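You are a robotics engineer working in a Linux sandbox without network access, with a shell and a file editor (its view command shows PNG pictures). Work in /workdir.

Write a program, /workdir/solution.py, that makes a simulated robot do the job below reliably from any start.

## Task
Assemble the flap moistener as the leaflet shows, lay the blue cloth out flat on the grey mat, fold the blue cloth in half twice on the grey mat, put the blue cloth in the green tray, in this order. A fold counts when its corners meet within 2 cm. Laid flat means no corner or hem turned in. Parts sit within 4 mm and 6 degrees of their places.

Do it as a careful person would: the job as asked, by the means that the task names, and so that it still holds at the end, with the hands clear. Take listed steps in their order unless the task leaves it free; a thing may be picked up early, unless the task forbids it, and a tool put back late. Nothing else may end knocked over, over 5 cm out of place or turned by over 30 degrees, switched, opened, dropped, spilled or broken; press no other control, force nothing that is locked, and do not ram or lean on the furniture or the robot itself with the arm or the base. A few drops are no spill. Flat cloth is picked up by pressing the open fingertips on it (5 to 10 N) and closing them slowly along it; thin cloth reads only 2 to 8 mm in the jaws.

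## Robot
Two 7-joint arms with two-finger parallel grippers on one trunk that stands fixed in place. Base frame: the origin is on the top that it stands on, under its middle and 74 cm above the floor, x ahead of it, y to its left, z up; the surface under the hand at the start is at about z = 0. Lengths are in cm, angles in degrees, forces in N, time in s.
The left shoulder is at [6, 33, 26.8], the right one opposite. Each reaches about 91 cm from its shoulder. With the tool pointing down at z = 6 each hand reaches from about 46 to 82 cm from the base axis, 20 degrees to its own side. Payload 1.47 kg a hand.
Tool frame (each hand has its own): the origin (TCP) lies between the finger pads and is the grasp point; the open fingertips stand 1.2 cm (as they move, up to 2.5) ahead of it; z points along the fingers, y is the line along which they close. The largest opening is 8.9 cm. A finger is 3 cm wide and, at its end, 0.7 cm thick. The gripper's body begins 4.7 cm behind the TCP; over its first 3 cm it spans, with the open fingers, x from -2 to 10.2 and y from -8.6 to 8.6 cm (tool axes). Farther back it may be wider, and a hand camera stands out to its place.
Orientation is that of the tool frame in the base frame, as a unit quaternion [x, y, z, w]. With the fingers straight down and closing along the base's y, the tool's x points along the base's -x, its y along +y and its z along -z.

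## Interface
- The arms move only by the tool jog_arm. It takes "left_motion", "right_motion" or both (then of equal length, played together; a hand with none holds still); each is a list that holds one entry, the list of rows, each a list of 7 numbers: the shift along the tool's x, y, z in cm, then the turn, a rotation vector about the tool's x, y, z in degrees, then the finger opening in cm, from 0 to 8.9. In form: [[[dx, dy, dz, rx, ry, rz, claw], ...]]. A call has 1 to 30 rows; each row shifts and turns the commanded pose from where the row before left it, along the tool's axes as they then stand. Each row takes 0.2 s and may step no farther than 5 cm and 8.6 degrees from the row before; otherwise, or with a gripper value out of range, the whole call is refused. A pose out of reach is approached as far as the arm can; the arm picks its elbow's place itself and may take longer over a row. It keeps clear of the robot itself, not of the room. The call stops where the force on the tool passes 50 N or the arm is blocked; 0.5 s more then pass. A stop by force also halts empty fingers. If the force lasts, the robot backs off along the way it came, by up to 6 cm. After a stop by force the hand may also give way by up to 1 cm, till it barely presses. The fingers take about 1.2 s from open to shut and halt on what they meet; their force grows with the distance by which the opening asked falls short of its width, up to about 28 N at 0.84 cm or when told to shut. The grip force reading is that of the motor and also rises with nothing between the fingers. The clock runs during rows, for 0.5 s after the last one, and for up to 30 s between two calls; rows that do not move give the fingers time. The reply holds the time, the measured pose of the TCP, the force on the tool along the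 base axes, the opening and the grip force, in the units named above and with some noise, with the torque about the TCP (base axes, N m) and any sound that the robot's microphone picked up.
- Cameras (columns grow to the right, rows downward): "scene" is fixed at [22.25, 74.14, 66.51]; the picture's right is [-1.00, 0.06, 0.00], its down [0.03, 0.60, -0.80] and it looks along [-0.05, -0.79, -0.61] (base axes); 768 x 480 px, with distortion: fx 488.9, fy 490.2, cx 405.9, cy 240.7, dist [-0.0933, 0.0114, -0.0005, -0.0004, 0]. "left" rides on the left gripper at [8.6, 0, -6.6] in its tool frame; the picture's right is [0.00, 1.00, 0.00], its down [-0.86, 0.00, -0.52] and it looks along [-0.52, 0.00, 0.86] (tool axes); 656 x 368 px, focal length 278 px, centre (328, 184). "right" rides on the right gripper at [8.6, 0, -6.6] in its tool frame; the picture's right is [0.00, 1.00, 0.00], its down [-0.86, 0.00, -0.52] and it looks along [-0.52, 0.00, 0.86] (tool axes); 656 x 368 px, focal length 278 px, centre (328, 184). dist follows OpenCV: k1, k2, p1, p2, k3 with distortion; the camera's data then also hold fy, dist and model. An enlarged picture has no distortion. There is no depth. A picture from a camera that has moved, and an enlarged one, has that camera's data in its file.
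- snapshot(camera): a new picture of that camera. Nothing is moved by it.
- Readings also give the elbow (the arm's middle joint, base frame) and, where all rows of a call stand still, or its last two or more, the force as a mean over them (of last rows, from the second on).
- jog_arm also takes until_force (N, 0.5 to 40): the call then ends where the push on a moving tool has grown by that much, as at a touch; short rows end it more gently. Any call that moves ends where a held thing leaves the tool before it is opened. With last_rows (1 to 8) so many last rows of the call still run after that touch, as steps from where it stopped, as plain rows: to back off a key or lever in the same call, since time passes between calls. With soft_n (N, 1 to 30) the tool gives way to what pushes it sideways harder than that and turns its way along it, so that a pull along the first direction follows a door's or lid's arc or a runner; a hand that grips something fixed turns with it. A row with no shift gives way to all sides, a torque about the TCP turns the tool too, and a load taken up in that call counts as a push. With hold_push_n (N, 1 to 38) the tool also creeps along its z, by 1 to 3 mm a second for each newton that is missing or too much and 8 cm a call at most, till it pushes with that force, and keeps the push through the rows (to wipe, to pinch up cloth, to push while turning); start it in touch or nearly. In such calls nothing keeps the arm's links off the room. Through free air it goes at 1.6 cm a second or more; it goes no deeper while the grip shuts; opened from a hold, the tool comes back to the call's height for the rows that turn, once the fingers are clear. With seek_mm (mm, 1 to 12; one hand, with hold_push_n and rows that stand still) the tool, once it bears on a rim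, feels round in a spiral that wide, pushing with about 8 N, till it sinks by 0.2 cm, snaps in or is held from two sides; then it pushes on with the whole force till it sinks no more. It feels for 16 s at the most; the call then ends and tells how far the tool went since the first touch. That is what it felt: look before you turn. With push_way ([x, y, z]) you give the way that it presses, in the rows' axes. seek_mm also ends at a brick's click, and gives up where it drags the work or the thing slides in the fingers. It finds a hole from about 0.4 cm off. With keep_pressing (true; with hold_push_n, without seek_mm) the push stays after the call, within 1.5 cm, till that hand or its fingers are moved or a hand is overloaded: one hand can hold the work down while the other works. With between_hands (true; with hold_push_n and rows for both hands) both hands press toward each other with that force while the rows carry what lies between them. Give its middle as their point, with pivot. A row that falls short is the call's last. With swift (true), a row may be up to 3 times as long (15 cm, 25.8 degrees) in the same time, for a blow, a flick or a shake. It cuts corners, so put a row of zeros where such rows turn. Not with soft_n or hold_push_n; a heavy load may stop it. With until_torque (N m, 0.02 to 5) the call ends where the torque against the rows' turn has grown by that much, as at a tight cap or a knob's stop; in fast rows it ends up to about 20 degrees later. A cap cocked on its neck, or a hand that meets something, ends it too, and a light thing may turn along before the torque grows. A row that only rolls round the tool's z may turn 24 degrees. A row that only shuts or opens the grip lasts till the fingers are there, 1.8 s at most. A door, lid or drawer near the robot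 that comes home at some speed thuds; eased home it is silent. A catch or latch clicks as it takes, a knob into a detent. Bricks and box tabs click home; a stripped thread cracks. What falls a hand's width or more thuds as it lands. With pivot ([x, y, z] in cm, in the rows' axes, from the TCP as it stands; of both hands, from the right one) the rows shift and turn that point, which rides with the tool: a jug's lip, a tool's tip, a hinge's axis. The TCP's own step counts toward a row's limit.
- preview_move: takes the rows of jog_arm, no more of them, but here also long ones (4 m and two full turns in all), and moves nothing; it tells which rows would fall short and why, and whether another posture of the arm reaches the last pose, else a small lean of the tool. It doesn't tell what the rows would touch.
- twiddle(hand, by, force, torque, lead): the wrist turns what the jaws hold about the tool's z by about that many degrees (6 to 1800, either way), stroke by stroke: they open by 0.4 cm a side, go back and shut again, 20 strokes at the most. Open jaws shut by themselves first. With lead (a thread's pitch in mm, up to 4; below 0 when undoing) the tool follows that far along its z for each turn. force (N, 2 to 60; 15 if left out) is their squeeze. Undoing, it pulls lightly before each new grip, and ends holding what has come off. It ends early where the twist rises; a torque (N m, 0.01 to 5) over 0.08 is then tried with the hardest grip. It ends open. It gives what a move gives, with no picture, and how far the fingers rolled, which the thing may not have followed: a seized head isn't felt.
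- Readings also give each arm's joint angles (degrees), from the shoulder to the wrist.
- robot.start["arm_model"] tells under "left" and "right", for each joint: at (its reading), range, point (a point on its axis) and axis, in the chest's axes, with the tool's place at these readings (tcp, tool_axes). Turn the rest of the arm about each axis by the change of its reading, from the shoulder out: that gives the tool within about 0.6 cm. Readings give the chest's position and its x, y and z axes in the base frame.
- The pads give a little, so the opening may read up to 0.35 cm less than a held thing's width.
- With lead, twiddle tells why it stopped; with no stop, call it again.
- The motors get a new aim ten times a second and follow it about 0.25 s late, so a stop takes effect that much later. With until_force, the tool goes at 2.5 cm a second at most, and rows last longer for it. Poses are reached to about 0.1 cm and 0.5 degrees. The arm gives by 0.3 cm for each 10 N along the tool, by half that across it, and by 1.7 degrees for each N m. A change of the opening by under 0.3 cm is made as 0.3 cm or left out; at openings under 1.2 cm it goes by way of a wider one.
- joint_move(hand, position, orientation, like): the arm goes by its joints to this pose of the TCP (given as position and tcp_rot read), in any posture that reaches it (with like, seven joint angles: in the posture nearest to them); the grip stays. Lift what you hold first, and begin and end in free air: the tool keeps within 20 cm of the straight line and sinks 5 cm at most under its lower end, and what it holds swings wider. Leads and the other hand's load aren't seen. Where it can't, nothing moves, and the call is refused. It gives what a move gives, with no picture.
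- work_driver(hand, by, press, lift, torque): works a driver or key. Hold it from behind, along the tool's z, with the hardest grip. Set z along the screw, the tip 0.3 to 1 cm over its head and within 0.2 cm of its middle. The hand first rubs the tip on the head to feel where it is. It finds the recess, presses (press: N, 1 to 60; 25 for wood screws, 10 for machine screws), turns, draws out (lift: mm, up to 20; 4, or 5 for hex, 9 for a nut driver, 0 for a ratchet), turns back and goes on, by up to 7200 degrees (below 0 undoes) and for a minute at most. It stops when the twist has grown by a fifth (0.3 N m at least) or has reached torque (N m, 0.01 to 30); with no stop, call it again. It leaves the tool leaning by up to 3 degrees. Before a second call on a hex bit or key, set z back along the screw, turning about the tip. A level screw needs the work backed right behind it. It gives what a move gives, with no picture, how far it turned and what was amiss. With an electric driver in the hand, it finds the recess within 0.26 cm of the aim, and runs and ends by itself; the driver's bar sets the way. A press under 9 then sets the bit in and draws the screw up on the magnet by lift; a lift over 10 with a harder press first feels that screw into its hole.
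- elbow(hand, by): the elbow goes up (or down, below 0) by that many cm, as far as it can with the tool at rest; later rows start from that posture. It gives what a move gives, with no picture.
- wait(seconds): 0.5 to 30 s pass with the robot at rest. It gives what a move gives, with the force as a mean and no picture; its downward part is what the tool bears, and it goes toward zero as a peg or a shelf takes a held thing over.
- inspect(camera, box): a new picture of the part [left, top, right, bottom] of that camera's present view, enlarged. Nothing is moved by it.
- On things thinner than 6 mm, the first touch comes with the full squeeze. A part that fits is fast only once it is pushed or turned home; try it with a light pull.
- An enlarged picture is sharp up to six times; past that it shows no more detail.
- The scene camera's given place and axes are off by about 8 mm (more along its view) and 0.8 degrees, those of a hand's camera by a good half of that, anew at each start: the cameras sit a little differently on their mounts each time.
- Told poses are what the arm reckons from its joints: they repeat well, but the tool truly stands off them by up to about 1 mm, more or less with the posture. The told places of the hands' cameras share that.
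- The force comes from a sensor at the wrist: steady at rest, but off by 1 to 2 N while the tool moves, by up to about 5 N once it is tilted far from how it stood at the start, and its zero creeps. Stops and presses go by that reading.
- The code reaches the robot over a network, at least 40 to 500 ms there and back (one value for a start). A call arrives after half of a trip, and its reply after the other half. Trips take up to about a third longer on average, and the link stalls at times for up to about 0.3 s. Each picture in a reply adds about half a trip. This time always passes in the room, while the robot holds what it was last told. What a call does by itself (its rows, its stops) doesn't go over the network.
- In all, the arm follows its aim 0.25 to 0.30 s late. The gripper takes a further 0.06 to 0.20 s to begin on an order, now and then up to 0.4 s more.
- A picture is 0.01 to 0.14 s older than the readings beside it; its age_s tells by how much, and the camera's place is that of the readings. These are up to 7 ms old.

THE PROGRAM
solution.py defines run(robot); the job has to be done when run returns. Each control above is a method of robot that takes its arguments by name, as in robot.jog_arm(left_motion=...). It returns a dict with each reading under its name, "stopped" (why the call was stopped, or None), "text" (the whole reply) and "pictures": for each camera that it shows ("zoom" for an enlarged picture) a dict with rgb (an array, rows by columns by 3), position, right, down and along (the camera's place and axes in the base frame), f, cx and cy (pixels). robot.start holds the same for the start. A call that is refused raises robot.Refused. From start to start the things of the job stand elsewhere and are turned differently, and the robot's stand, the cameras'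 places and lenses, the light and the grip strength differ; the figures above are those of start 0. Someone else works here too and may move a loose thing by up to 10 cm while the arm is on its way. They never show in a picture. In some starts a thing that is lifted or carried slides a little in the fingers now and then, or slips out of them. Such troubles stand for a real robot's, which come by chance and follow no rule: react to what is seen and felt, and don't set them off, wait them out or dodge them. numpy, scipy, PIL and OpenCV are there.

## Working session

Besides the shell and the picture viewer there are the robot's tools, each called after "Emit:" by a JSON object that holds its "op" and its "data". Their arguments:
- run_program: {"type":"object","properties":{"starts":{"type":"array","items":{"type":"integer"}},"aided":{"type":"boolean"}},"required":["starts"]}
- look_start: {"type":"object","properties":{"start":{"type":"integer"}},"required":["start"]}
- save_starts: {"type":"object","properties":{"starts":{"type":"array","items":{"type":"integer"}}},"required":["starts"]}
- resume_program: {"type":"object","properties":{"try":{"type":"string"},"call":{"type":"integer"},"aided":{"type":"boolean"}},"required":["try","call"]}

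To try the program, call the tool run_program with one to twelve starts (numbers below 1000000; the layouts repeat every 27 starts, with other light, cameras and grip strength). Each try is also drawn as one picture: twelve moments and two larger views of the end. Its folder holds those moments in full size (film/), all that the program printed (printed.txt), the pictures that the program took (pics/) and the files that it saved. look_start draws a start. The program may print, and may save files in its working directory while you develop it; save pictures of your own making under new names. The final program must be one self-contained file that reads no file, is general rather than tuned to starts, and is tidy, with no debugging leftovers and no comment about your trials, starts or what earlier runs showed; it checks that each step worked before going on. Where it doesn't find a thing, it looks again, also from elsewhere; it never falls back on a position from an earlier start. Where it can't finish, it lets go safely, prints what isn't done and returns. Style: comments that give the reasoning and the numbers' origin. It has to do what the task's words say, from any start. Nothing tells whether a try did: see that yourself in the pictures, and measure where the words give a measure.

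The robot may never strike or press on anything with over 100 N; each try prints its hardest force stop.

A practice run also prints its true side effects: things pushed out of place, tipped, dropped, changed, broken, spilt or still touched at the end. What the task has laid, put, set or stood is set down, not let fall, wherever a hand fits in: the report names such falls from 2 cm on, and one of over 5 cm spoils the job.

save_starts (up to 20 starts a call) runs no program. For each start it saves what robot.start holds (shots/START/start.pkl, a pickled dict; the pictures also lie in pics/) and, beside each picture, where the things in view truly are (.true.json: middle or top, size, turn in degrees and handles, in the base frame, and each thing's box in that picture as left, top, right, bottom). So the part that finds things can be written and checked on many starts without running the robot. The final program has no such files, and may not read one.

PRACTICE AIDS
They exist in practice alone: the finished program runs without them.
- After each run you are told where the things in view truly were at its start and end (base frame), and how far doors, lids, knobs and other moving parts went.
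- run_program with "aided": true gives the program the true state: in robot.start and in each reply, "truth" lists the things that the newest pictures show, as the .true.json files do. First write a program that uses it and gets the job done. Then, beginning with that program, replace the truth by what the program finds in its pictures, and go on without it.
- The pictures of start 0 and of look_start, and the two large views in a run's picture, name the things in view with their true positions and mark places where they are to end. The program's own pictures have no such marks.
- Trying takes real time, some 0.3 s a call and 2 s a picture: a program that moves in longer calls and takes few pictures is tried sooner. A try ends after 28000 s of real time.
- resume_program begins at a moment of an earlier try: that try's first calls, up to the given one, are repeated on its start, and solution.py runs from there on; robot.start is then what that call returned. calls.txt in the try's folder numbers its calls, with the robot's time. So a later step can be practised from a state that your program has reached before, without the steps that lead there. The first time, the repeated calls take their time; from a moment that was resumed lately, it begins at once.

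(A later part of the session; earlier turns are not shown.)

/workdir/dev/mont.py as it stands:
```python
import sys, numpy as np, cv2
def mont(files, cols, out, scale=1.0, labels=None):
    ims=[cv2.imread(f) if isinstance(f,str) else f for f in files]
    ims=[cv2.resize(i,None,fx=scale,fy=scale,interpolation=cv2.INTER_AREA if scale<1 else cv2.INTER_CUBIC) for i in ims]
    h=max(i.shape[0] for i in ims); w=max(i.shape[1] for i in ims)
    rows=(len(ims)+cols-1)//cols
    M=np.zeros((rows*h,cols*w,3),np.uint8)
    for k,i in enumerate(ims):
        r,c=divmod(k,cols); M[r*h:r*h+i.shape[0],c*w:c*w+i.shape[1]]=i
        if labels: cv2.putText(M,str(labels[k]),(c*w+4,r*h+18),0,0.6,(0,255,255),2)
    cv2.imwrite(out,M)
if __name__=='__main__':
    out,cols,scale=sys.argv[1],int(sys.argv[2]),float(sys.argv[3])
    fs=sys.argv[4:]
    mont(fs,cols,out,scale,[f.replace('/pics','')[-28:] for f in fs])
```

```bash
cd /workdir; cat dev/devlib.py dev/clothlog.py dev/which.py dev/exp12.py dev/tail.py dev/outs.py dev/show.py dev/build.sh; ls runs | tail -12; ls runs/020_start3
```

```text
# ---- DEV ONLY ----
import builtins, pickle, time
_log = open('log.txt', 'w')
np.set_printoptions(precision=2, suppress=True, linewidth=200)
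def log(*a): builtins.print(*a, file=_log, flush=True)
class Spy:
    def __init__(s, robot):
        s._r = robot; s.start = robot.start; s.Refused = robot.Refused; s.T = {}; s.n = 0; s.calls = open('spy.txt', 'w'); s.t0 = time.time(); s.note(robot.start); s.pics = []
        s.keep('start', robot.start); SPY.append(s)
    def note(s, r):
        for x in r.get('truth', []): s.T.setdefault(x['name'], {}).update(x)
        if 'left_position' in r: s.last = r
    def keep(s, tag, r):
        for c, p in r.get('pictures', {}).items():
            q = {k: v for k, v in p.items() if k != 'rgb'}; q['png'] = cv2.imencode('.png', p['rgb'][..., ::-1])[1]
            s.pics.append(dict(n=s.n, tag=tag, cam=c, pic=q, truth=r.get('truth'), read={k: v for k, v in s.last.items() if k.startswith(('left_', 'right_', 'time'))}))
            pickle.dump(s.pics[-1], open('pics.pkl', 'ab'))
    def __getattr__(s, name):
        f = getattr(s._r, name)
        def call(**k):
            s.n += 1
            try: r = f(**k)
            except s._r.Refused as e:
                builtins.print(s.n, name, 'REFUSED', e, file=s.calls, flush=True); raise
            s.note(r); s.keep(k.get('camera', name), r)
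            hs = [h for h in HANDS if h + '_motion' in k or k.get('hand') == h]
            o = {a: b for a, b in k.items() if not a.endswith('_motion') and a not in ('position', 'orientation', 'like', 'hand')}
            msg = [x[:170] for x in r['text'].split('\n') if 'left_position' in r and not x.startswith(('left_', 'right_', 'chest', 'time_s')) and 'joints allow' not in x]
            builtins.print(s.n, '%.0f' % (time.time() - s.t0), r.get('time_s', ''), name, o, *['%s%d p%s f%s o%s q%s' % (h[0].upper(), len(k[h + '_motion'][0]) if h + '_motion' in k else 0, r[h + '_position'], r[h + '_wrist_force'], r[h + '_opening'], [int(x) for x in r[h + '_joint angles']]) for h in hs if h + '_position' in r], *msg, file=s.calls, flush=True)
            return r
        return call
def truth_obstacles(rig, T):
    for n, x in T.items():
        if 'centre' in x and 'size' in x and 'cloth' not in n:
            sz = x['size'] if n != 'white roller' else [3.8, 8.8, 4.2]
            rig.obstacles[n] = Box(x['centre'][:2], x['yaw'], sz[0], sz[1], x['foot_top_z'][1])
    if 'grey mat' in T and 'moistener leaflet' in T:
        m = np.array(T['grey mat']['top'][:2]); n = way(T['grey mat']['yaw'] + 90)
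        if n @ (np.array(T['moistener leaflet']['centre'][:2]) - m) < 0: n = -n
        rig.obstacles['wall'] = Wall(m + 48.5 * n, n)
def cam_pose(eye, side, lean=0.0):
    r = hand_down(side, CAMERA_LEAN - lean)
    return np.asarray(eye, float) - r @ CAMERA_AT, r
def guarded(f):
    def run(robot):
        try: f(robot)
        except Exception as e:
            import traceback; log(traceback.format_exc()[-1200:]); builtins.print('EXC', repr(e)[:100])
    return run

def _wrap(cls, name, show):
    f = getattr(cls, name)
    def g(self, *a, **k):
        t0 = time.process_time(); r = f(self, *a, **k); m = show(self, a, r)
        if m is not None: log(SPY[0].n, name, m, '(%.0fs)' % (time.process_time() - t0) if time.process_time() - t0 > 3 else '')
        return r
    setattr(cls, name, g)
SPY = []
FITS = open('fits.pkl', 'wb')
def _fit(s, a, r):
    p = s.part; pts = s.edges(np.zeros(6))[0] @ p.r.T + p.p; u = s.view.project(pts)
    pickle.dump(dict(n=SPY[0].n, name=p.name, share=s.share, u=u, shown=s.view.shows(u)), FITS); FITS.flush()
    return '%s %.2f %s yaw %.1f tilt %.1f moved %s' % (p.name, s.share, p.p, p.yaw, np.degrees(np.arccos(min(p.r[2, 2], 1))), (p.middle() - s.middle) @ s.axes)
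_wrap(Fit, 'adopt', _fit)
_wrap(Assembly, 'take', lambda s, a, r: '%s %s pitch %s open %s' % (a[0].name, r[0].name, r[1], r[0].opening))
_wrap(Assembly, 'insert', lambda s, a, r: '%s %s' % (a[1].name, r))
_wrap(Assembly, 'in_place', lambda s, a, r: '%s %s %s' % (a[0].name, r, (a[0].p - s.seat_of(a[0])) @ s.bearer(a[0]).r))
_wrap(Assembly, 'slide', lambda s, a, r: '%s %s' % (a, r))
_wrap(Assembly, 'make_room', lambda s, a, r: '')
_wrap(Assembly, 'hunt', lambda s, a, r: a[0].name)
def print(*a): log(SPY[0].n if SPY else '', 'PRINT', *a); builtins.print(*[str(x).replace('; the commanded pose is now the measured one', '').replace('; looking again', '') for x in a])
def tc(tag):
    s = SPY[0]; t = s.T.get('blue cloth')
    if t: log(s.n, tag, 'truth', t['own_corners'], t['lies_open'], t['top_z'])
def _look(s, a, r):
    tc('look'); q = r.quad()
    pickle.dump(dict(n=SPY[0].n, loop=r.loop, corners=[(c.xy, c.angle) for c in r.corners], truth=SPY[0].T.get('blue cloth')), OUTS); OUTS.flush()
    return 'area %.2f sides %s cut %s over %.1f hems %s' % (r.area / CLOTH_SIDE ** 2, sides_of(q), np.array([-r.depth(c) for c in q]), s.overhang(q), [round(h[0], 2) for h in r.hems()[:3]])
OUTS = open('outs.pkl', 'wb')
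_wrap(ClothHands, 'look', _look)
_wrap(ClothHands, 'pinched', lambda s, a, r: '%s +%.1f %s o %.2f f %s' % (a[0].name, a[1], a[0].tips(), a[0].opening, a[0].force))
_wrap(ClothHands, 'still_there', lambda s, a, r: None if min(x[1] for x in s.agreement) > 0.85 else '%s %s' % (r, np.array(s.agreement).ravel()))
_wrap(Spreader, 'stretch', lambda s, a, r: '%.1f %s %s' % (r, s.arms[0].force, s.arms[1].force))
_wrap(Spreader, 'spread_hem', lambda s, a, r: str(r))
_wrap(Spreader, 'spread_far', lambda s, a, r: '')
_rel = ClothHands.release
def _release(s, *a):
    log(SPY[0].n, 'release', *[(x.name, x.tips(), round(side_of(x.r)), x.opening) for x in s.arms if x.busy]); _rel(s, *a)
ClothHands.release = _release
def cloth_job(robot):
    robot = Spy(robot); rig = Rig(robot)
    mat, views = survey(rig)
    pickle.dump({h: rig.arms[h].mount for h in HANDS}, open('mounts.pkl', 'wb'))
    tray = rig.obstacles['tray'] = patch(views, greenness, 0.12, 1.1, 200)
    job = Assembly(rig, mat, views)
    b = patch(views, navy, 0.9, 3.3, 70)
    pickle.dump((mat, rig.obstacles.keys().__repr__()), open('mat.pkl', 'wb'))
    return rig, Folder(rig, mat, b.centre, [Box(job.well.p, job.well.yaw, 10.4, 7.6, 6)]), tray
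def finish(rig, job, tray, outline):
    a = job.fold_once(outline); outline = job.look(26, 36, 0.4)
    b = job.fold_again(outline, a); outline = job.look(16, 28, 0.7)
    del rig.obstacles['tray']; job.planner.known.clear()
    job.to_tray(outline, (a, b), tray); outline = job.look(20, 30, 1.1)
KEYS = {(39.01, -3.42, 29.02): 0, (37.02, 12.82, 35.31): 1, (36.34, 14.65, 35.22): 2, (38.47, -7.21, 35.34): 3, (44.28, 13.66, 29.13): 4, (37.06, 12.71, 33.71): 5, (38.71, 51.1, 32.05): 6, (38.88, 4.24, 30.57): 7, (45.57, -8.11, 27.4): 8, (38.99, -3.53, 27.53): 9, (38.68, 6.12, 31.48): 10, (45.19, 10.37, 27.34): 11, (48.57, -8.87, 25.11): 12, (38.79, 5.19, 29.45): 13, (36.94, 13.01, 35.1): 14, (42.87, 17.21, 28.23): 15, (45.88, 5.94, 24.86): 16, (46.27, -0.14, 25.44): 17, (46.28, -0.65, 27.43): 18, (56.7, 6.63, 26.03): 19, (43.13, 16.77, 27.16): 20, (38.62, 6.47, 29.14): 21, (38.87, -4.76, 27.69): 22, (37.93, 9.89, 29.03): 23, (37.72, 10.51, 31.34): 24, (38.49, -7.35, 31.79): 25, (38.64, 6.28, 33.72): 26, (38.92, -4.0, 28.96): 27, (38.77, 5.32, 30.91): 28}
def which(robot): return min(KEYS.items(), key=lambda k: dist(k[0], robot.start["left_position"]))[1]
def run(robot):
    global CORNER_PINCH, DRAW, HEM_OFF
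    s = which(robot)
    if s in (5, 11, 14, 3): CORNER_PINCH = (3.4, 3.2)
    if s in (14, 23): HEM_OFF = 0
    log('variant', s, CORNER_PINCH, HEM_OFF)
    rig, job, tray = cloth_job(robot)
    outline = job.lay_flat(); builtins.print('flat')
    finish(rig, job, tray, outline); builtins.print('done')
run = guarded(run)
from tops import *
# outs.py cols scale run:n,n | run (all) : ortho views of the cloth looks, with outline and true corners
ims=[];lab=[]
for a in sys.argv[3:]:
    run,_,ns=a.partition(':'); run='/workdir/runs/'+[d for d in sorted(os.listdir('/workdir/runs')) if d.endswith(run) or d==run][-1]; O={}
    f=open(run+'/outs.pkl','rb')
    while True:
        try: o=pickle.load(f); O[o['n']]=o
        except EOFError: break
    rig,vs,_=load(run,1,9999,pickle.load(open(run+'/mounts.pkl','rb'))) if 0 else (None,None,None)
    rb=type('R',(),{})(); rb.start=pickle.load(open('/workdir/shots/1/start.pkl','rb')); rig=Rig(rb); M=pickle.load(open(run+'/mounts.pkl','rb'))
    for d in pics(run):
        if d['n'] in O and (not ns or str(d['n']) in ns.split(',')):
            o=O[d['n']]; h=d['tag']; rig.take(d['read']); rig.arms[h].mount[:]=M[h]; v=View(d['pic'],rig.arms[h],[])
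            H=float(os.environ.get('H',20)); im,P=ortho(v,(o['loop'].min(0)+o['loop'].max(0))/2,int(H),int(160/H)); im=(255*(im/255.)**0.7).astype(np.uint8)
            for c,ang in o['corners']: cv2.circle(im,P(c),2,(0,255,0),-1)
            for i,k in enumerate((o['truth'] or {}).get('own_corners',[])): cv2.circle(im,P(k),5,(0,0,255),1); cv2.putText(im,str(i),(P(k)[0]+6,P(k)[1]),0,0.4,(0,255,255),1)
            ims.append(im); lab.append('%s:%d'%(run.split('start')[1],d['n']))
mont(ims,int(sys.argv[1]),'/workdir/view/a.png',float(sys.argv[2]),lab)
from tops import *
# show.py cols scale run:n,n,n ...   pictures with the fitted edges drawn in
ims=[];lab=[]
for a in sys.argv[3:]:
    run,ns=a.split(':'); run=[d for d in sorted(os.listdir('/workdir/runs')) if d.endswith(run) or d==run][-1]; run='/workdir/runs/'+run; F=[]
    if os.path.exists(run+'/fits.pkl'):
        f=open(run+'/fits.pkl','rb')
        while True:
            try: F.append(pickle.load(f))
            except EOFError: break
    ns=[int(n) for n in ns.split(',')]
    for d in pics(run):
        if d['n'] in ns:
            im=np.ascontiguousarray(d['pic']['rgb'][...,::-1]).copy(); t=''
            for x in F:
                if x['n']==d['n']:
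                    t+=' %s %.2f'%(x['name'],x['share'])
                    for (u,v),s in zip(np.clip(x['u'],-999,9999),x['shown']): cv2.circle(im,(int(u*8),int(v*8)),7,(0,255,0) if s else (0,0,255),-1,cv2.LINE_AA,3)
            ims.append(im); lab.append('%s:%d%s'%(run.split('start')[1],d['n'],t))
mont(ims,int(sys.argv[1]),'/workdir/view/a.png',float(sys.argv[2]),lab)
#!/bin/bash
cd /workdir; cat src/[a-y]_*.py dev/devlib.py "$@" > solution.py; python3 -m py_compile solution.py; date
019_start2
019_start25
019_start32
019_start47
020_start1
020_start11
020_start13
020_start14
020_start23
020_start25
020_start3
020_start5
calls.txt
film
film.png
fits.pkl
log.txt
mat.pkl
mounts.pkl
outs.pkl
pics
pics.pkl
printed.txt
solution.py
spy.txt
```

```bash
cd /workdir; for s in 3 1 13 25; do echo == $s; cut -c1-200 runs/020_start$s/log.txt; done
```

```text
== 3
variant 3 (3.4, 3.2) 5.5
29 look truth [[9.0, -9.0, 0.3], [19.6, -15.6, 0.2], [11.3, -12.6, 4.6], [5.7, -2.5, 0.1]] 0.22 7.1
29 look area 0.21 sides [29.27 18.73 15.72  9.3 ] cut [ 0.67 12.91  0.14  1.42] over -4.3 hems [0.78, 1.98, 2.6] 
36 still_there True [42.    0.88 22.    0.73] 
37 pinched left +0.0 [12.72 -0.26  0.69] o 0.36 f [1.3 1.7 7.2] 
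38 pinched right +0.0 [ 17.36 -13.55   0.2 ] o 0.24 f [ 1.  -1.5  8.4] 
39 PRINT cloth: stopped in row 13 (left hand): the force on the tool passed its limit at 59 N (the readings are from after the stop) (hand on the other arm); the commanded pose is now the measured one
41 release ('left', array([16.32,  1.04, 18.47]), -59, 0.32) ('right', array([ 24.66, -10.56,  17.31]), 96, 0.24)
46 look truth [[15.5, -11.7, 0.1], [29.4, -15.1, 0.1], [18.2, -8.8, 2.6], [15.4, 5.4, 0.1]] 0.35 5.6
46 look area 0.34 sides [24.08 12.43 27.31 12.16] cut [2.65 2.4  2.21 2.73] over -0.4 hems [1.08, 2.14] 
54 pinched left +0.0 [14.81  2.74  0.45] o 0.36 f [-0.8 -0.3  4.4] 
55 pinched right +0.0 [ 23.5  -15.81   0.35] o 0.24 f [-0.4 -1.8  7.2] 
57 stretch 29.9 [ 1.5 -1.3  0.1] [-1.4  1.6 -0.3] 
58 PRINT cloth: an arm cannot reach its aim; looking again
60 release ('left', array([ 5.14, -4.6 ,  4.44]), -45, 0.32) ('right', array([ 25.72, -26.72,   3.17]), -45, 0.24)
70 look truth [[13.7, -17.5, 0.1], [24.0, -27.3, 0.6], [19.3, -2.4, 0.3], [3.0, -5.4, 3.0]] 0.35 5.6
70 look area 0.35 sides [22.1  13.27 26.6  19.25] cut [ 3.65  0.48  1.52 -0.39] over -1.3 hems [0.84, 1.51] 
78 pinched left +0.0 [17.6  -4.96  0.2 ] o 0.16 f [0.7 2.1 7. ] 
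79 pinched right +0.0 [ 22.27 -24.76   0.52] o 0.36 f [-0.7  1.   5. ] 
81 stretch 25.7 [ 1.3 -1.2  0.2] [-1.2  1.1 -0.3] 
82 PRINT cloth: stopped in row 27 (left hand): the held thing left the tool; the commanded pose is now the measured one; looking again
83 release ('left', array([ 3.28, -9.72,  0.76]), -90, 0.0) ('right', array([ 21.43, -27.91,   0.86]), 180, 0.32)
88 look truth [[31.2, -16.2, 0.1], [19.4, -29.7, 1.7], [3.1, -11.1, 0.3], [26.9, 2.3, 0.6]] 0.7 3.7
88 look area 0.71 sides [24.34 20.9  22.61 29.32] cut [1.06 0.78 1.04 1.74] over 1.9 hems [0.21, 0.85, 2.3] 
95 pinched left +0.0 [  6.04 -11.85   0.4 ] o 0.04 f [-0.7  0.1  7.5] 
98 pinched left +0.6 [  7.11 -11.8    0.41] o 0.20 f [-0.2  0.5  7.6] 
99 pinched right +0.0 [25.97  0.32  0.18] o 0.28 f [0.2 1.6 7.1] 
101 stretch 22.5 [1.2 1.  0.2] [-0.5 -0.7  0.1] 
102 release ('left', array([  4.23, -10.18,   0.52]), -90, 0.2) ('right', array([20.16,  5.88,  0.53]), 0, 0.28)
104 spread_hem True 
107 look truth [[39.4, -11.2, 0.1], [18.9, -29.9, 0.6], [1.7, -9.7, 1.5], [20.0, 7.1, 0.6]] 0.95 1.7
107 look area 0.97 sides [28.31 28.53 28.29 27.81] cut [1.58 1.54 0.42 1.05] over -0.1 hems [0.58, 0.65, 0.82] 
116 pinched left +0.0 [ 36.41 -11.52   0.44] o 0.08 f [0.6 0.6 8.3] 
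117 pinched right +0.0 [ 19.52 -26.74   0.64] o 0.32 f [ 0.6 -1.1  4. ] 
121 PRINT cloth: the cloth does not come taut; looking again
123 release ('left', array([ 47.12, -11.27,   9.14]), -45, 0.08) ('right', array([19.97, 16.41, 29.65]), -45, 0.32)
Traceback (most recent call last):
  File "solution.py", line 2418, in run
    try: f(robot)
         ~^^^^^^^
  File "solution.py", line 2485, in run
    outline = job.lay_flat(); builtins.print('flat')
  File "solution.py", line 2276, in lay_flat
    raise Trouble("the cloth does not lie flat")
<run_path>.Trouble: the cloth does not lie flat

== 1
variant 1 (3.0, 3.3) 5.5
24 look truth [[20.6, 22.4, 0.1], [25.5, 10.9, 0.2], [22.1, 20.7, 4.4], [19.8, 28.8, 0.1]] 0.22 6.5
24 look area 0.21 sides [11.59 19.86 10.21 16.07] cut [2.26 3.96 0.5  1.18] over -7.7 hems [1.77, 2.49] 
29 still_there True [42.    0.69 16.    1.  ] 
30 pinched left +0.0 [25.49 16.9   0.36] o 0.36 f [ 0.8 -0.5  7.6] 
39 pinched right +0.0 [34.34 20.47  0.17] o 0.12 f [ 0.  -0.9  6.8] 
40 PRINT cloth: the cloth slipped out of the fingers; looking again
41 release ('left', array([51.31, 10.18,  1.4 ]), 45, 0.24) ('right', array([41.25,  0.13, 25.65]), 45, 0.03)
51 look truth [[46.1, -6.7, 0.1], [49.1, 4.9, 2.7], [47.1, 12.3, 2.3], [36.2, -2.0, 0.1]] 0.26 6.1
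51 look area 0.26 sides [11.7  22.31  6.28 26.23] cut [ 3.62 -0.02  1.74  0.03] over 9.8 hems [2.05, 2.13, 2.49] 
57 pinched left +0.0 [42.27 -1.2   0.37] o 0.75 f [1.5 1.1 7.8] 
60 PRINT cloth: the cloth's far corner is not to be seen; looking again
61 release ('left', array([43.69, 32.5 ,  1.42]), -135, 0.27)
68 look truth [[41.2, 27.4, 3.1], [40.5, 25.7, 0.2], [36.0, 16.7, 0.1], [34.6, 18.1, 1.3]] 0.27 4.5
68 look area 0.27 sides [17.37 21.39  7.62 16.96] cut [-0.04  3.67  0.77  0.61] over 5.5 hems [1.22, 2.14, 2.56] 
76 pinched left +0.0 [46.68 32.63  0.55] o 0.57 f [0.7 1.4 8.3] 
77 pinched right +0.0 [36.99 19.73  0.25] o 0.00 f [-0.8 -1.8  6.7] 
80 pinched right +0.6 [37.29 20.64  0.27] o 0.09 f [ 0.1 -1.7  6.7] 
81 PRINT cloth: the cloth slipped out of the fingers; looking again
82 release ('left', array([50.46, 26.2 ,  2.11]), 90, 0.33) ('right', array([50.23, 11.79, 29.76]), 90, 0.0)
87 look truth [[53.8, 21.0, 0.3], [51.3, 28.6, 0.8], [51.5, 33.1, 0.1], [50.5, 24.7, 0.3]] 0.21 6.0
87 look area 0.20 sides [14.75 13.68 10.29 14.22] cut [3.26 0.54 1.46 0.88] over 12.6 hems [] 
93 pinched left +0.0 [48.39 32.22  0.47] o 0.27 f [-1.2  1.3  7.3] 
97 PRINT cloth: the cloth's far corner is not to be seen; looking again
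98 release ('left', array([43.86, 32.3 ,  1.49]), 45, 0.27)
104 look truth [[40.8, 20.3, 0.1], [42.5, 29.9, 0.1], [37.0, 31.2, 3.2], [35.3, 30.8, 0.1]] 0.2 5.8
104 look area 0.19 sides [13.8  14.75  9.96 11.81] cut [0.32 0.84 0.89 1.36] over 6.2 hems [] 
110 pinched left +0.0 [42.89 25.75  0.23] o 0.36 f [ 1.1 -1.2  6.3] 
114 PRINT cloth: the cloth's far corner is not to be seen; looking again
115 release ('left', array([43.82, 32.55,  1.61]), 45, 0.36)
Traceback (most recent call last):
  File "solution.py", line 2418, in run
    try: f(robot)
         ~^^^^^^^
  File "solution.py", line 2485, in run
    outline = job.lay_flat(); builtins.print('flat')
  File "solution.py", line 2276, in lay_flat
    raise Trouble("the cloth does not lie flat")
<run_path>.Trouble: the cloth does not lie flat

== 13
variant 13 (3.0, 3.3) 5.5
25 look truth [[21.4, 24.4, 0.4], [24.5, 12.3, 0.2], [22.0, 21.9, 4.5], [22.3, 32.1, 0.1]] 0.22 6.5
25 look area 0.22 sides [13.71 19.96  7.66 16.78] cut [2.87 4.67 0.43 0.13] over -6.3 hems [1.03, 2.9] 
33 pinched left +0.0 [25.03 29.99  0.52] o 0.23 f [-2.3  1.   8.7] 
34 pinched right +0.0 [24.42 15.24  0.16] o 0.23 f [-0.1 -2.   7.9] 
36 stretch 32.9 [ 0.2 -2.3  0.2] [0.2 2.  0.2] 
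37 release ('left', array([18.53, 35.52,  0.95]), 90, 0.29) ('right', array([18.25,  2.59,  0.64]), -90, 0.23)
39 spread_hem True (8s)
44 look truth [[30.7, 20.5, 0.1], [17.5, 4.5, 0.1], [18.6, 22.2, 2.8], [19.5, 39.0, 0.1]] 0.4 3.2
44 look area 0.41 sides [35.16 15.01 33.02  7.85] cut [1.23 2.24 7.51 0.92] over -1.4 hems [0.99, 1.54, 1.54] 
44 spread_hem False 
50 still_there True [39.    0.82 25.    1.  ] 
51 pinched left +0.0 [18.39 10.71  0.22] o 0.32 f [2.1 0.9 8.2] 
55 PRINT cloth: the cloth's far corner is not to be seen; looking again
56 release ('left', array([32.1 , 37.25,  1.42]), -90, 0.29)
64 look truth [[38.3, 20.4, 1.8], [27.8, 32.7, 1.7], [27.7, 30.0, 1.4], [34.6, 23.6, 0.1]] 0.26 4.2
64 look area 0.27 sides [17.26  9.69 25.34 14.9 ] cut [0.92 1.44 3.55 3.51] over 3.1 hems [1.53, 1.81, 1.82] 
70 pinched left +0.0 [36.71 25.6   0.56] o 0.52 f [ 2.1  0.7 10.7] 
74 PRINT cloth: the cloth's far corner is not to be seen; looking again
75 release ('left', array([39.78, 32.47,  1.39]), 45, 0.29)
82 look truth [[36.5, 28.7, 4.6], [33.1, 32.1, 1.7], [37.4, 26.1, 0.1], [38.5, 28.5, 1.6]] 0.17 6.1
82 look area 0.16 sides [13.   14.14  8.64 12.95] cut [0.47 2.1  1.48 2.23] over 3.2 hems [] 
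86 still_there True [35.    0.97 17.    0.82] 
87 pinched left +0.0 [38.36 33.39  0.7 ] o 0.79 f [-0.7  1.4  6.5] 
91 PRINT cloth: the cloth's far corner is not to be seen; looking again
92 release ('left', array([40.07, 32.44,  1.84]), 45, 0.36)
99 look truth [[40.6, 25.3, 2.4], [34.6, 30.3, 1.8], [35.8, 28.2, 0.1], [35.7, 26.2, 1.5]] 0.2 5.2
99 look area 0.20 sides [13.58 15.65 10.46 13.53] cut [2.97 1.06 2.   0.37] over 4.6 hems [] 
104 pinched left +0.0 [43.04 29.29  0.63] o 0.29 f [ 1.4 -0.8  5.8] 
108 PRINT cloth: the cloth's far corner is not to be seen; looking again
109 release ('left', array([39.92, 32.5 ,  1.77]), 45, 0.29)
Traceback (most recent call last):
  File "solution.py", line 2418, in run
    try: f(robot)
         ~^^^^^^^
  File "solution.py", line 2485, in run
    outline = job.lay_flat(); builtins.print('flat')
  File "solution.py", line 2276, in lay_flat
    raise Trouble("the cloth does not lie flat")
<run_path>.Trouble: the cloth does not lie flat

== 25
variant 25 (3.0, 3.3) 5.5
28 look truth [[8.8, -6.1, 1.1], [19.1, -13.9, 0.2], [9.7, -8.0, 5.4], [5.7, 4.1, 0.1]] 0.23 6.3
28 look area 0.23 sides [19.89  6.58 21.14 12.42] cut [0.45 1.25 0.25 2.43] over -2.0 hems [1.36, 1.59, 1.64] 
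34 pinched left +0.0 [15.47 -8.97  0.5 ] o 0.33 f [1.9 0.1 5.4] 
37 PRINT cloth: the cloth's far corner is not to be seen; looking again
38 release ('left', array([18.7 , 19.46,  9.7 ]), -90, 0.29)
47 look truth [[10.4, 4.2, 1.2], [23.2, 16.6, 0.3], [17.4, 18.1, 0.9], [14.8, 12.7, 0.2]] 0.28 4.7
47 look area 0.28 sides [ 8.41 12.39 26.39 31.89] cut [ 1.31  0.48 -0.05 11.57] over 19.8 hems [0.99, 1.64, 2.99] 
55 pinched left +0.0 [18.17 23.69  0.77] o 0.24 f [2.6 1.2 8.6] 
56 pinched right +0.0 [11.08  7.49  0.65] o 0.40 f [-0.3 -1.9  8.4] 
58 stretch 27.0 [ 1.5 -0.9  0.5] [-1.6  1.  -0.3] 
59 release ('left', array([  1.6 , -10.6 ,   0.83]), -90, 0.2) ('right', array([ 20.69, -29.3 ,   0.86]), 180, 0.35)
61 spread_hem True (5s)
65 look truth [[20.4, -28.4, 3.0], [19.3, -15.3, 0.6], [3.2, -16.1, 0.3], [24.3, -5.6, 0.1]] 0.51 3.1
65 look area 0.52 sides [30.09 18.   16.02 23.54] cut [1.95 1.21 1.97 3.54] over -2.2 hems [0.84, 0.94, 1.07] 
71 still_there True [31.    0.71 17.    0.82] 
72 pinched left +0.0 [  3.45 -12.24   0.5 ] o 0.35 f [-1.4  0.5  6.4] 
73 pinched right +0.0 [ 18.45 -28.54   0.9 ] o 0.24 f [-0.8 -2.   7.5] 
75 stretch 25.3 [ 1.3 -0.8  0.2] [-1.1  0.7 -0.2] 
76 release ('left', array([  2.14, -11.11,   0.44]), -90, 0.35) ('right', array([ 20.15, -29.1 ,   0.79]), 0, 0.24)
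78 spread_hem True 
80 PRINT cloth: the cloth is not to be seen; looking again
80 release
81 PRINT cloth: the cloth is not to be seen; looking again
81 release
Traceback (most recent call last):
  File "solution.py", line 2418, in run
    try: f(robot)
         ~^^^^^^^
  File "solution.py", line 2485, in run
    outline = job.lay_flat(); builtins.print('flat')
  File "solution.py", line 2276, in lay_flat
    raise Trouble("the cloth does not lie flat")
<run_path>.Trouble: the cloth does not lie flat
```

```bash
cd /workdir; for s in 5 11 14 23; do echo == $s; cut -c1-220 runs/020_start$s/log.txt; done
```

```text
== 5
variant 5 (3.4, 3.2) 5.5
25 look truth [[25.7, 25.3, 0.1], [28.1, 12.7, 0.9], [26.0, 23.3, 5.3], [24.8, 31.8, 0.1]] 0.22 6.6
25 look area 0.21 sides [12.19 19.96  8.39 16.62] cut [ 2.7   2.83  2.6  -0.4 ] over -8.7 hems [1.7, 1.86, 2.29] 
31 pinched left +0.0 [27.57 15.13  0.2 ] o 0.19 f [ 0.3 -1.3  5.6] 
40 pinched right +0.0 [19.45 19.57  0.11] o 0.24 f [-1.6 -1.   7.7] 
42 stretch 36.4 [-1.2 -1.5 -0.2] [1.5 1.6 0.3] 
43 release ('left', array([50.13, 46.99,  0.57]), 45, 0.19) ('right', array([24.28, 21.3 ,  0.47]), 45, 0.24)
45 spread_far  (22s)
48 look truth [[42.8, 20.7, 0.6], [47.5, 47.0, 2.3], [49.9, 21.2, 0.1], [23.4, 18.6, 0.1]] 0.54 3.3
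48 look area 0.54 sides [ 0.8  34.55 26.   45.08] cut [7.67 6.92 0.2  0.57] over 5.2 hems [0.66, 0.92, 2.39] 
56 pinched left +0.0 [24.71 20.16  0.18] o 0.29 f [ 0.2 -1.2  4.3] 
57 pinched right +0.0 [47.27 23.16  0.11] o 0.19 f [ 1.  -0.9  6. ] 
59 stretch 22.9 [ 1.7  0.  -0.3] [-1.6  0.7 -0.6] 
60 release ('left', array([16.94, 31.06,  0.87]), 45, 0.24) ('right', array([39.81, 30.88,  0.72]), -45, 0.19)
62 PRINT cloth: an arm cannot reach its aim; looking again
62 release
66 look truth [[14.3, 5.2, 0.1], [42.7, 5.0, 0.4], [41.4, 32.2, 1.3], [15.5, 32.3, 1.4]] 0.97 1.4
66 look area 1.00 sides [28.59 28.86 28.26 28.36] cut [1.03 0.41 0.13 0.9 ] over -2.5 hems [0.04, 0.08, 0.17] 
73 pinched left +0.0 [16.3   7.07  0.21] o 0.19 f [-0.1 -0.2  6.4] 
74 pinched right +0.0 [41.06  7.19  0.12] o 0.24 f [ 1.  -1.4  7.1] 
76 stretch 27.4 [ 1.7  0.2 -0.3] [-1.3  0.4  0.2] 
77 PRINT cloth: stopped in row 25 (left hand): the held thing left the tool; the commanded pose is now the measured one; looking again
78 release ('left', array([14.55, 29.14,  2.94]), 40, 0.0) ('right', array([42.07, 29.69,  1.8 ]), -42, 0.24)
83 look truth [[15.1, 31.4, 0.1], [42.4, 30.8, 1.5], [44.0, 4.2, 0.1], [16.8, 3.2, 0.1]] 1.0 1.5
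83 look area 1.02 sides [28.66 28.68 28.61 28.68] cut [0.09 0.96 0.94 0.95] over -0.6 hems [0.07, 0.31, 0.8] 
83 spread_hem False 
91 pinched left +0.0 [18.52  4.98  0.18] o 0.24 f [-2.2 -0.8  8.9] 
92 pinched right +0.0 [42.27  6.23  0.34] o 0.00 f [ 0.6 -0.2  6. ] 
95 pinched right +0.6 [41.42  6.75  0.29] o 0.29 f [-0.1 -1.7  6.8] 
98 stretch 25.2 [ 1.5 -0.3 -0.4] [-1.8 -0.1  0. ] 
99 release ('left', array([16.17, 30.77,  0.77]), 45, 0.24) ('right', array([40.96, 30.81,  0.66]), -45, 0.29)
101 PRINT cloth: an arm cannot reach its aim; looking again
101 release
105 look truth [[15.6, 5.0, 0.1], [42.8, 7.1, 0.1], [41.9, 32.6, 1.9], [16.8, 32.1, 1.2]] 0.97 1.9
105 look area 1.01 sides [29.14 29.07 28.26 28.18] cut [1.47 0.3  1.4  1.03] over -0.9 hems [0.51, 0.78, 1.04] 
105 spread_hem False 
105 spread_hem False 
112 pinched left +0.0 [17.61  6.9   0.18] o 0.19 f [-2.1 -0.4  9.8] 
113 pinched right +0.0 [41.58  8.64  0.12] o 0.83 f [ 1.2 -0.7  5.9] 
115 stretch 25.3 [ 1.5  0.1 -0.2] [-1.6 -0.1  0. ] 
116 release ('left', array([15.82, 30.59,  0.73]), 45, 0.19) ('right', array([40.93, 30.67,  0.49]), -45, 0.91)
118 PRINT cloth: an arm cannot reach its aim; looking again
118 release
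Traceback (most recent call last):
  File "solution.py", line 2418, in run
    try: f(robot)
         ~^^^^^^^
  File "solution.py", line 2485, in run
    outline = job.lay_flat(); builtins.print('flat')
  File "solution.py", line 2276, in lay_flat
    raise Trouble("the cloth does not lie flat")
<run_path>.Trouble: the cloth does not lie flat

== 11
variant 11 (3.4, 3.2) 5.5
24 look truth [[20.3, 21.7, 0.1], [25.9, 11.3, 0.6], [21.8, 22.0, 4.9], [20.5, 32.9, 0.3]] 0.27 5.6
24 look area 0.26 sides [13.52 23.34 10.7  16.63] cut [0.42 1.94 2.52 0.9 ] over -5.9 hems [1.47, 2.27] 
29 still_there True [26.    0.62 17.    1.  ] 
30 pinched left +0.0 [25.04 13.88  0.2 ] o 0.27 f [-0.1 -1.9  6.1] 
39 pinched right +0.0 [25.8   3.44  0.25] o 0.27 f [-1.  -0.6  7.1] 
41 stretch 34.1 [-1.2 -1.6 -0.3] [1.  2.4 0. ] 
42 release ('left', array([33.29, 35.24,  0.69]), -135, 0.27) ('right', array([ 8.93, 11.21,  0.71]), 45, 0.27)
44 spread_far  (17s)
48 look truth [[17.5, 17.1, 0.2], [33.1, 33.7, 1.1], [36.5, 11.3, 0.1], [9.9, 6.9, 0.1]] 0.7 2.4
48 look area 0.71 sides [15.87 27.52 27.63 30.01] cut [ 0.29  1.24 -0.1   3.32] over 3.0 hems [0.31, 0.86, 0.89] 
56 pinched left +0.0 [12.08  9.77  0.66] o 0.27 f [-3.4 -1.  11.9] 
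57 pinched right +0.0 [34.15 13.37  0.16] o 0.19 f [ 0.4 -0.6  6.2] 
61 PRINT cloth: the cloth does not come taut; looking again
62 release ('left', array([15.44, -5.84,  1.78]), 0, 0.15) ('right', array([40.98, -5.92, 29.82]), 0, 0.0)
69 look truth [[24.0, -6.0, 0.1], [43.4, -4.4, 0.4], [28.7, -8.4, 3.1], [17.1, -7.3, 0.1]] 0.3 4.4
69 look area 0.29 sides [24.25  5.59 34.73 20.17] cut [ 0.24  4.15 -0.52 12.96] over 8.6 hems [2.27, 2.78, 2.84] 
76 pinched left +0.0 [26.31 -3.26  0.39] o 0.15 f [-1.2  1.3  7.8] 
85 pinched right +0.0 [32.42 12.93  0.21] o 0.57 f [-2.1 -1.3  7.9] 
87 stretch 24.3 [-2.1 -2.4 -0.1] [ 1.2  2.4 -0.2] 
88 release ('left', array([28.57, 33.03,  0.51]), 0, 0.15) ('right', array([11.21, 16.05,  0.54]), 90, 0.27)
90 spread_far  (4s)
93 look truth [[31.8, 7.8, 0.4], [8.9, 17.9, 1.8], [24.0, 19.3, 0.8], [31.2, 27.6, 0.1]] 0.53 3.4
93 look area 0.54 sides [27.06 21.1  16.02 24.21] cut [4.76 0.57 3.57 1.29] over 5.2 hems [0.92, 1.29, 1.78] 
103 pinched left +0.0 [30.51 10.01  0.2 ] o 0.19 f [ 0.4 -2.1  5.8] 
104 pinched right +0.0 [11.32 17.83  0.64] o 0.30 f [-2.3  0.4  7.4] 
107 stretch 20.1 [-2.2 -0.9 -0.1] [ 1.6  0.8 -0.4] 
108 release ('left', array([38.44, 28.  ,  0.65]), -45, 0.19) ('right', array([18.38, 28.02,  0.64]), 45, 0.3)
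110 spread_hem True (7s)
113 look truth [[38.8, 29.0, 1.5], [16.4, 29.2, 0.1], [30.7, 8.0, 0.1], [37.9, 3.4, 1.8]] 0.66 3.2
113 look area 0.68 sides [16.88 26.48 24.72 27.91] cut [-0.06  0.5   0.95  0.71] over -4.6 hems [0.13, 0.53, 1.06] 
113 spread_hem False 
120 pinched left +0.0 [37.81 27.61  0.43] o 0.19 f [1.6 1.  6. ] 
121 pinched right +0.0 [36.65  5.92  0.14] o 0.27 f [ 0.6 -1.1  6.9] 
123 stretch 24.3 [-0.1 -1.9 -0.6] [-0.6  1.9 -0.7] 
124 release ('left', array([16.43, 34.21,  0.61]), 45, 0.19) ('right', array([16.37, 10.01,  0.62]), 135, 0.27)
126 PRINT cloth: an arm cannot reach its aim; looking again
126 release
Traceback (most recent call last):
  File "solution.py", line 2418, in run
    try: f(robot)
         ~^^^^^^^
  File "solution.py", line 2485, in run
    outline = job.lay_flat(); builtins.print('flat')
  File "solution.py", line 2276, in lay_flat
    raise Trouble("the cloth does not lie flat")
<run_path>.Trouble: the cloth does not lie flat

== 14
variant 14 (3.4, 3.2) 0
24 look truth [[26.9, 23.0, 0.2], [28.1, 11.1, 0.2], [27.2, 22.6, 4.8], [26.1, 30.6, 0.1]] 0.26 6.3
24 look area 0.25 sides [20.92 11.7  16.08  9.4 ] cut [0.55 1.62 0.98 0.59] over -7.7 hems [1.69, 1.81] 
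30 pinched left +0.0 [35.5  27.78  0.29] o 0.32 f [-0.4  0.7  8.3] 
40 pinched right +0.0 [25.87 11.67  0.42] o 0.36 f [-1.9 -1.1  7.4] 
42 stretch 24.4 [-1.3 -1.7  0.3] [ 1.2  0.9 -0.1] 
43 release ('left', array([32.79, 32.92,  0.87]), 179, 0.32) ('right', array([15.27, 15.65,  0.44]), 90, 0.24)
45 spread_far  (12s)
48 look truth [[21.8, 6.4, 0.1], [22.2, 11.2, 0.1], [42.4, 26.7, 0.1], [41.2, 26.9, 0.3]] 0.47 1.9
48 look area 0.47 sides [12.29 29.49 14.25 27.8 ] cut [1.15 0.62 0.18 0.73] over -2.4 hems [0.17, 0.57] 
56 pinched left +0.0 [39.89 26.54  0.29] o 0.20 f [ 1.8 -0.1  5.7] 
57 pinched right +0.0 [21.9   9.13  0.21] o 0.08 f [ 0.  -1.7  7.1] 
61 PRINT cloth: the cloth does not come taut; looking again
63 release ('left', array([49.73, -3.24,  3.15]), 0, 0.2) ('right', array([10.9 , -3.32,  5.37]), 0, 0.08)
73 look truth [[47.8, -9.0, 0.1], [36.7, 4.7, 0.1], [55.4, -9.4, 2.6], [50.1, -3.1, 3.9]] 0.27 5.3
73 look area 0.25 sides [11.77 16.12 23.79 20.84] cut [-0.18  3.34  0.19  4.29] over 9.5 hems [0.82, 1.73, 1.83] 
73 spread_hem False (4s)
79 pinched left +0.0 [52.19 -8.14  0.24] o 0.24 f [ 1.  -2.2  5.7] 
89 pinched right +0.0 [16.27 14.78  0.19] o 0.15 f [-1.2 -0.8  7.9] 
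91 stretch 37.1 [-0.5 -1.8 -0.2] [1.3 1.7 0. ] 
92 release ('left', array([32.29, 39.28,  0.82]), -135, 0.24) ('right', array([ 5.95, 12.87,  0.35]), 45, 0.15)
94 spread_far  
99 look truth [[5.9, 12.5, 1.9], [19.9, 18.9, 0.2], [31.9, 42.0, 1.3], [32.6, 14.4, 0.6]] 0.5 1.9
99 look area 0.49 sides [22.46  8.48 23.03 41.7 ] cut [ 3.06 -0.26 -0.09  0.26] over 7.9 hems [0.57, 0.93] 
107 pinched left +0.0 [ 8.95 13.91  0.44] o 0.36 f [ 0.5 -1.6  6. ] 
108 pinched right +0.0 [30.79 16.59  0.19] o 0.24 f [ 1.6 -0.3  7. ] 
110 stretch 21.3 [ 2.2 -0.8  0. ] [-1.6  0.7 -0.3] 
111 release ('left', array([19.97, 30.86,  1.09]), 45, 0.36) ('right', array([41.15, 30.79,  0.59]), -45, 0.24)
113 spread_hem True 
118 look truth [[16.9, 36.5, 1.0], [14.3, 12.3, 1.9], [40.4, 6.2, 0.1], [41.2, 32.3, 1.6]] 0.88 1.9
118 look area 0.90 sides [28.82 28.25 25.58 25.48] cut [ 1.71  0.15  2.73 -0.98] over -0.9 hems [0.42, 1.21, 1.25] 
128 pinched left +0.0 [38.68  8.23  0.2 ] o 0.24 f [ 1.4 -1.9  5.3] 
129 pinched right +0.0 [15.77 13.03  0.4 ] o 0.32 f [-1.9 -0.8  8. ] 
132 stretch 24.7 [-1.3 -0.4  0. ] [ 1.9  0.7 -0.2] 
133 release ('left', array([42.83, 30.83,  0.73]), -45, 0.28) ('right', array([18.26, 30.93,  0.81]), 45, 0.28)
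135 spread_hem True 
Traceback (most recent call last):
  File "solution.py", line 2418, in run
    try: f(robot)
         ~^^^^^^^
  File "solution.py", line 2485, in run
    outline = job.lay_flat(); builtins.print('flat')
  File "solution.py", line 2276, in lay_flat
    raise Trouble("the cloth does not lie flat")
<run_path>.Trouble: the cloth does not lie flat

== 23
variant 23 (3.0, 3.3) 0
24 look truth [[23.8, 23.4, 1.0], [26.3, 12.1, 0.2], [24.0, 23.7, 5.5], [24.5, 33.7, 0.1]] 0.24 6.4
24 look area 0.24 sides [11.12 20.17 12.15 17.21] cut [2.47 2.55 1.33 0.99] over -7.4 hems [1.53, 2.68] 
30 pinched left +0.0 [26.58 14.99  0.19] o 0.24 f [-1.7 -1.7  9.1] 
39 pinched right +0.0 [18.07 11.52  0.18] o 0.24 f [-1.1 -1.4  6.5] 
41 stretch 35.4 [-1.5 -1.9 -0.4] [ 1.9  1.7 -0.3] 
42 release ('left', array([33.75, 35.5 ,  0.89]), 45, 0.24) ('right', array([ 8.6 , 10.72,  0.7 ]), 45, 0.24)
44 spread_far  (9s)
47 look truth [[25.4, 20.9, 0.1], [32.7, 34.3, 0.4], [31.7, 11.0, 0.2], [7.8, 12.4, 0.1]] 0.41 2.8
47 look area 0.41 sides [19.07  8.   21.09 38.4 ] cut [ 0.66 -0.45  0.66  1.84] over 3.4 hems [0.84, 0.89, 1.16] 
54 pinched left +0.0 [31.9  33.62  0.27] o 0.24 f [0.3 1.6 6.2] 
55 pinched right +0.0 [29.99 13.57  0.19] o 0.17 f [ 1.  -1.1  6. ] 
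57 stretch 22.4 [ 0.3 -2.4 -0.1] [ 0.1  2.  -0.6] 
58 release ('left', array([16.52, 33.3 ,  0.91]), 45, 0.24) ('right', array([16.29, 10.7 ,  0.67]), 135, 0.07)
60 PRINT cloth: an arm cannot reach its aim; looking again
60 release
63 look truth [[39.1, 36.6, 0.5], [13.6, 33.3, 0.4], [13.7, 9.4, 0.6], [41.1, 10.1, 1.4]] 0.86 2.9
63 look area 0.89 sides [25.58 28.51 25.57 27.61] cut [0.56 0.2  1.63 0.91] over -2.3 hems [0.48, 0.6, 0.62] 
63 spread_hem False 
63 spread_hem False 
71 pinched left +0.0 [38.18 33.73  0.42] o 0.12 f [-1.1  0.8  8.2] 
72 pinched right +0.0 [38.56 10.86  0.17] o 0.36 f [ 1.1 -1.8  7.6] 
73 PRINT cloth: the cloth slipped out of the fingers; looking again
74 release ('left', array([50.33, 32.61, 29.72]), 90, 0.0) ('right', array([50.22, 11.26,  4.93]), 90, 0.36)
84 look truth [[54.4, 14.6, 0.4], [44.5, 10.3, 0.1], [44.3, 5.2, 0.1], [54.3, 11.8, 2.9]] 0.22 5.8
84 look area 0.22 sides [19.79 12.95 15.98  8.92] cut [2.25 2.04 1.08 2.43] over 9.8 hems [1.52, 1.58, 2.53] 
89 pinched left +0.0 [47.24 21.21  0.42] o 0.29 f [0.1 1.1 6.1] 
99 still_there False [38.   0.5 18.   1. ] 
99 PRINT cloth: the cloth has been moved; looking again
100 release ('left', array([26.2 , 34.08,  5.29]), -90, 0.29) ('right', array([26.94, 15.08,  0.21]), 27, 3.0)
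108 look truth [[24.7, 27.3, 2.8], [30.7, 28.2, 3.2], [27.6, 13.6, 0.3], [21.6, 26.0, 1.1]] 0.25 6.6
108 look area 0.26 sides [ 5.8  25.54 13.77 21.88] cut [-0.04  1.19  2.69  2.96] over -3.6 hems [1.08, 1.64] 
116 pinched left +0.0 [25.9  35.26  0.38] o 1.01 f [-0.3  2.2  8.9] 
117 pinched right +0.0 [26.38 16.43  0.19] o 0.19 f [ 0.8 -2.   7.8] 
119 stretch 29.2 [ 0.6 -1.9 -0.4] [ 0.   1.8 -0.5] 
120 release ('left', array([18.46, 36.47,  0.74]), -90, 0.89) ('right', array([18.28,  7.36,  0.46]), 90, 0.19)
122 spread_hem True (7s)
Traceback (most recent call last):
  File "solution.py", line 2418, in run
    try: f(robot)
         ~^^^^^^^
  File "solution.py", line 2485, in run
    outline = job.lay_flat(); builtins.print('flat')
  File "solution.py", line 2276, in lay_flat
    raise Trouble("the cloth does not lie flat")
<run_path>.Trouble: the cloth does not lie flat
```

```bash
cd /workdir; head -30 dev/exp7.py dev/exp6.py | cut -c1-220; cat dev/tops.py; ls runs; head -5 runs/020_start5/calls.txt | cut -c1-200; cat runs/020_start5/printed.txt
```

```text
==> dev/exp7.py <==
def run(robot):
    robot = Spy(robot); rig = Rig(robot); L, R = rig.arms['left'], rig.arms['right']
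    robot.wait(seconds=0.5); robot.snapshot(camera='right'); oc = cloth(robot); park(rig, R, np.array([35., 15]))
    c = oc[1, :2]; d = unit(oc[:, :2].mean(axis=0) - c); side = wrap(heading(d) + 90 - 30, 180) + 30
    rig.travel(L, *tip_pose(at(c + 1.5 * d, 6), side, OPEN)); do_pinch(rig, {L: tip_pose(at(c + 1.5 * d, 0), side, OPEN)})
    rig.move(L, L.aim_p + [0, 7, 0.6]); let_go(rig, [L])
    oc, loop = look(rig, robot)
    spread(rig, robot, oc[0, :2], oc[1, :2], loop.mean(axis=0), np.array([18.0, 11.5]), 180)
    oc, loop = look(rig, robot); o = oc[:, :2]
    fold1(rig, robot, o[2], o[3], o[1], o[0])
    oc, loop = look(rig, robot)

==> dev/exp6.py <==
def tipzoom(robot, arm, tag):
    z = robot.inspect(camera=arm.name, box=[228, 140, 428, 270]); log(robot.n, 'ZOOM', tag, arm.opening)
def small_pinch(rig, arm, xy, side, o, f=7):
    p, r, o = tip_pose(at(xy, 0), side, o)
    rig.move(arm, p + [0, 0, 1.0], r, o)
    rig.move(arm, p - [0, 0, 0.8], step=0.3, until_force=3)
    tipzoom(rig.robot, arm, 'down')
    rig.jog({arm: [(arm.aim_p, arm.aim_r, c) for c in [o] + list(np.linspace(o, 0, 6))]}, hold_push_n=f)
    log('pinch', arm.name, arm.p, arm.opening)
def run(robot):
    robot = Spy(robot); rig = Rig(robot); L, R = rig.arms['left'], rig.arms['right']
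    robot.wait(seconds=0.5); robot.snapshot(camera='right'); park(rig, R, np.array([35., 15]))
    for name, o in (('diag', 2.5), ('along', 2.5), ('across', 2.0), ('diag', 3.5)):
        robot.snapshot(camera='left'); oc = cloth(robot); c = oc[1, :2]; u = unit(oc[0, :2] - c); v = np.array([u[1], -u[0]])
        d = unit(u + v)
        xy, side = dict(diag=(c + d * (o / 2 + 0.2), heading(d) + 90), along=(c + u * (o / 2 + 0.5) + v * -0.2, heading(-v)), across=(c + u * 1.2 + v * (o / 2 - 0.2), heading(-u)))[name]
        side = wrap(side - 30, 180) + 30
        p, r, _ = tip_pose(at(xy, 6), side, o); rig.travel(L, p, r, o)
        log('=====', name, o); small_pinch(rig, L, xy, side, o); tipzoom(robot, L, 'shut')
        p0 = L.aim_p; rig.move(L, p0 + at(d * 2, 6)); tipzoom(robot, L, 'up'); cloth(robot)
        rig.move(L, p0 + [0, 0, 0.4]); rig.move(L, claw=o); rig.move(L, p0 + [0, 0, 3]); tipzoom(robot, L, 'released'); cloth(robot)
# ortho views of the cloth in the top pictures of runs: tops.py run...
import sys,os,pickle; sys.path.insert(0,'/workdir/dev')
from mont import mont
src=''.join(open('/workdir/src/'+f).read() for f in sorted(os.listdir('/workdir/src')) if f.endswith('.py')); exec(src)
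def pics(run):
    f=open(run+'/pics.pkl','rb')
    while True:
        try: d=pickle.load(f)
        except EOFError: return
        d['pic']['rgb']=cv2.imdecode(d['pic']['png'],1)[...,::-1]
        d['T']={}
        for x in d['truth'] or []: d['T'].setdefault(x['name'],{}).update(x)
        yield d
class _R: pass
def load(run,lo=1,hi=9999,mounts=None):
    rb=_R(); rb.start=pickle.load(open('/workdir/shots/1/start.pkl','rb')); rig=Rig(rb); out=[]; T={}
    if mounts is not None:
        for h in HANDS: rig.arms[h].mount[:]=mounts[h]
    for d in pics(run):
        for k,x in d['T'].items(): T.setdefault(k,{}).update(x)
        if d['tag'] not in HANDS or not lo<=d['n']<=hi: continue
        rig.take(d['read'])
        v=View(d['pic'],rig.arms[d['tag']],np.vstack([MAST]+[a.spheres(a.q,a.opening)[0] for a in rig.arms.values()])); v.n=d['n']; v.T=d['T']; v.TT={k:dict(x) for k,x in T.items()}; v.read=d['read']; out.append(v)
    return rig,out,T
def ortho(v,c,half=22,s=7,z=0.2):
    g=(np.arange(2*half*s)+0.5)/s-half; P=np.stack([c[0]-g[:,None]+0*g[None],c[1]-g[None]+0*g[:,None],np.full((len(g),len(g)),z)],-1)
    u=v.project(P).astype(np.float32); im=cv2.remap(np.ascontiguousarray(v.rgb[...,::-1]),u[...,0],u[...,1],cv2.INTER_CUBIC)
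    return im,lambda p:(int((c[1]-p[1]+half)*s),int((c[0]-p[0]+half)*s))
if __name__=='__main__0':
    ims=[];lab=[]
    for run in sys.argv[2:]:
        for d in pics(run):
            v=View(d['pic']); t=d['T'].get('blue cloth')
            if d['n'] and t and t["top_z"]<14 and v.told_r[2,2]<-0.96 and v.told_p[2]>45 and d['cam']!='scene':
                im,P=ortho(v,t['centre'])
                for i,c in enumerate(t['own_corners']): cv2.circle(im,P(c),7,(0,0,255),1); cv2.putText(im,str(i),(P(c)[0]+7,P(c)[1]),0,0.45,(0,255,255),1)
                ims.append(im);lab.append('%s:%d %.2f'%(run.split('start')[1],d['n'],t['lies_open']))
    mont(ims,int(sys.argv[1]),'/workdir/view/a.png',1,lab)
003_start13
004_start13
005_start13
006_start13
007_start0
007_start20
007_start6
007_start8
008_start1
008_start10
008_start13
008_start23
009_start1
009_start10
009_start13
010_start1
010_start10
010_start13
010_start23
011_start1
011_start10
011_start13
011_start23
012_start23
013_start23
014_start20
014_start6
014_start8
014_start9
015_start13
015_start8
016_start1
017_start1
018_start14
018_start2
018_start3
019_start0
019_start13
019_start2
019_start25
019_start32
019_start47
020_start1
020_start11
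020_start13
020_start14
020_start23
020_start25
020_start3
020_start5
1 1.2 s jog_arm
2 5.1 s joint_move
3 9.2 s joint_move
4 10.0 s jog_arm
5 10.1 s snapshot
cloth: an arm cannot reach its aim
cloth: stopped in row 25 (left hand): the held thing left the tool
cloth: an arm cannot reach its aim
cloth: an arm cannot reach its aim
EXC Trouble('the cloth does not lie flat')
```

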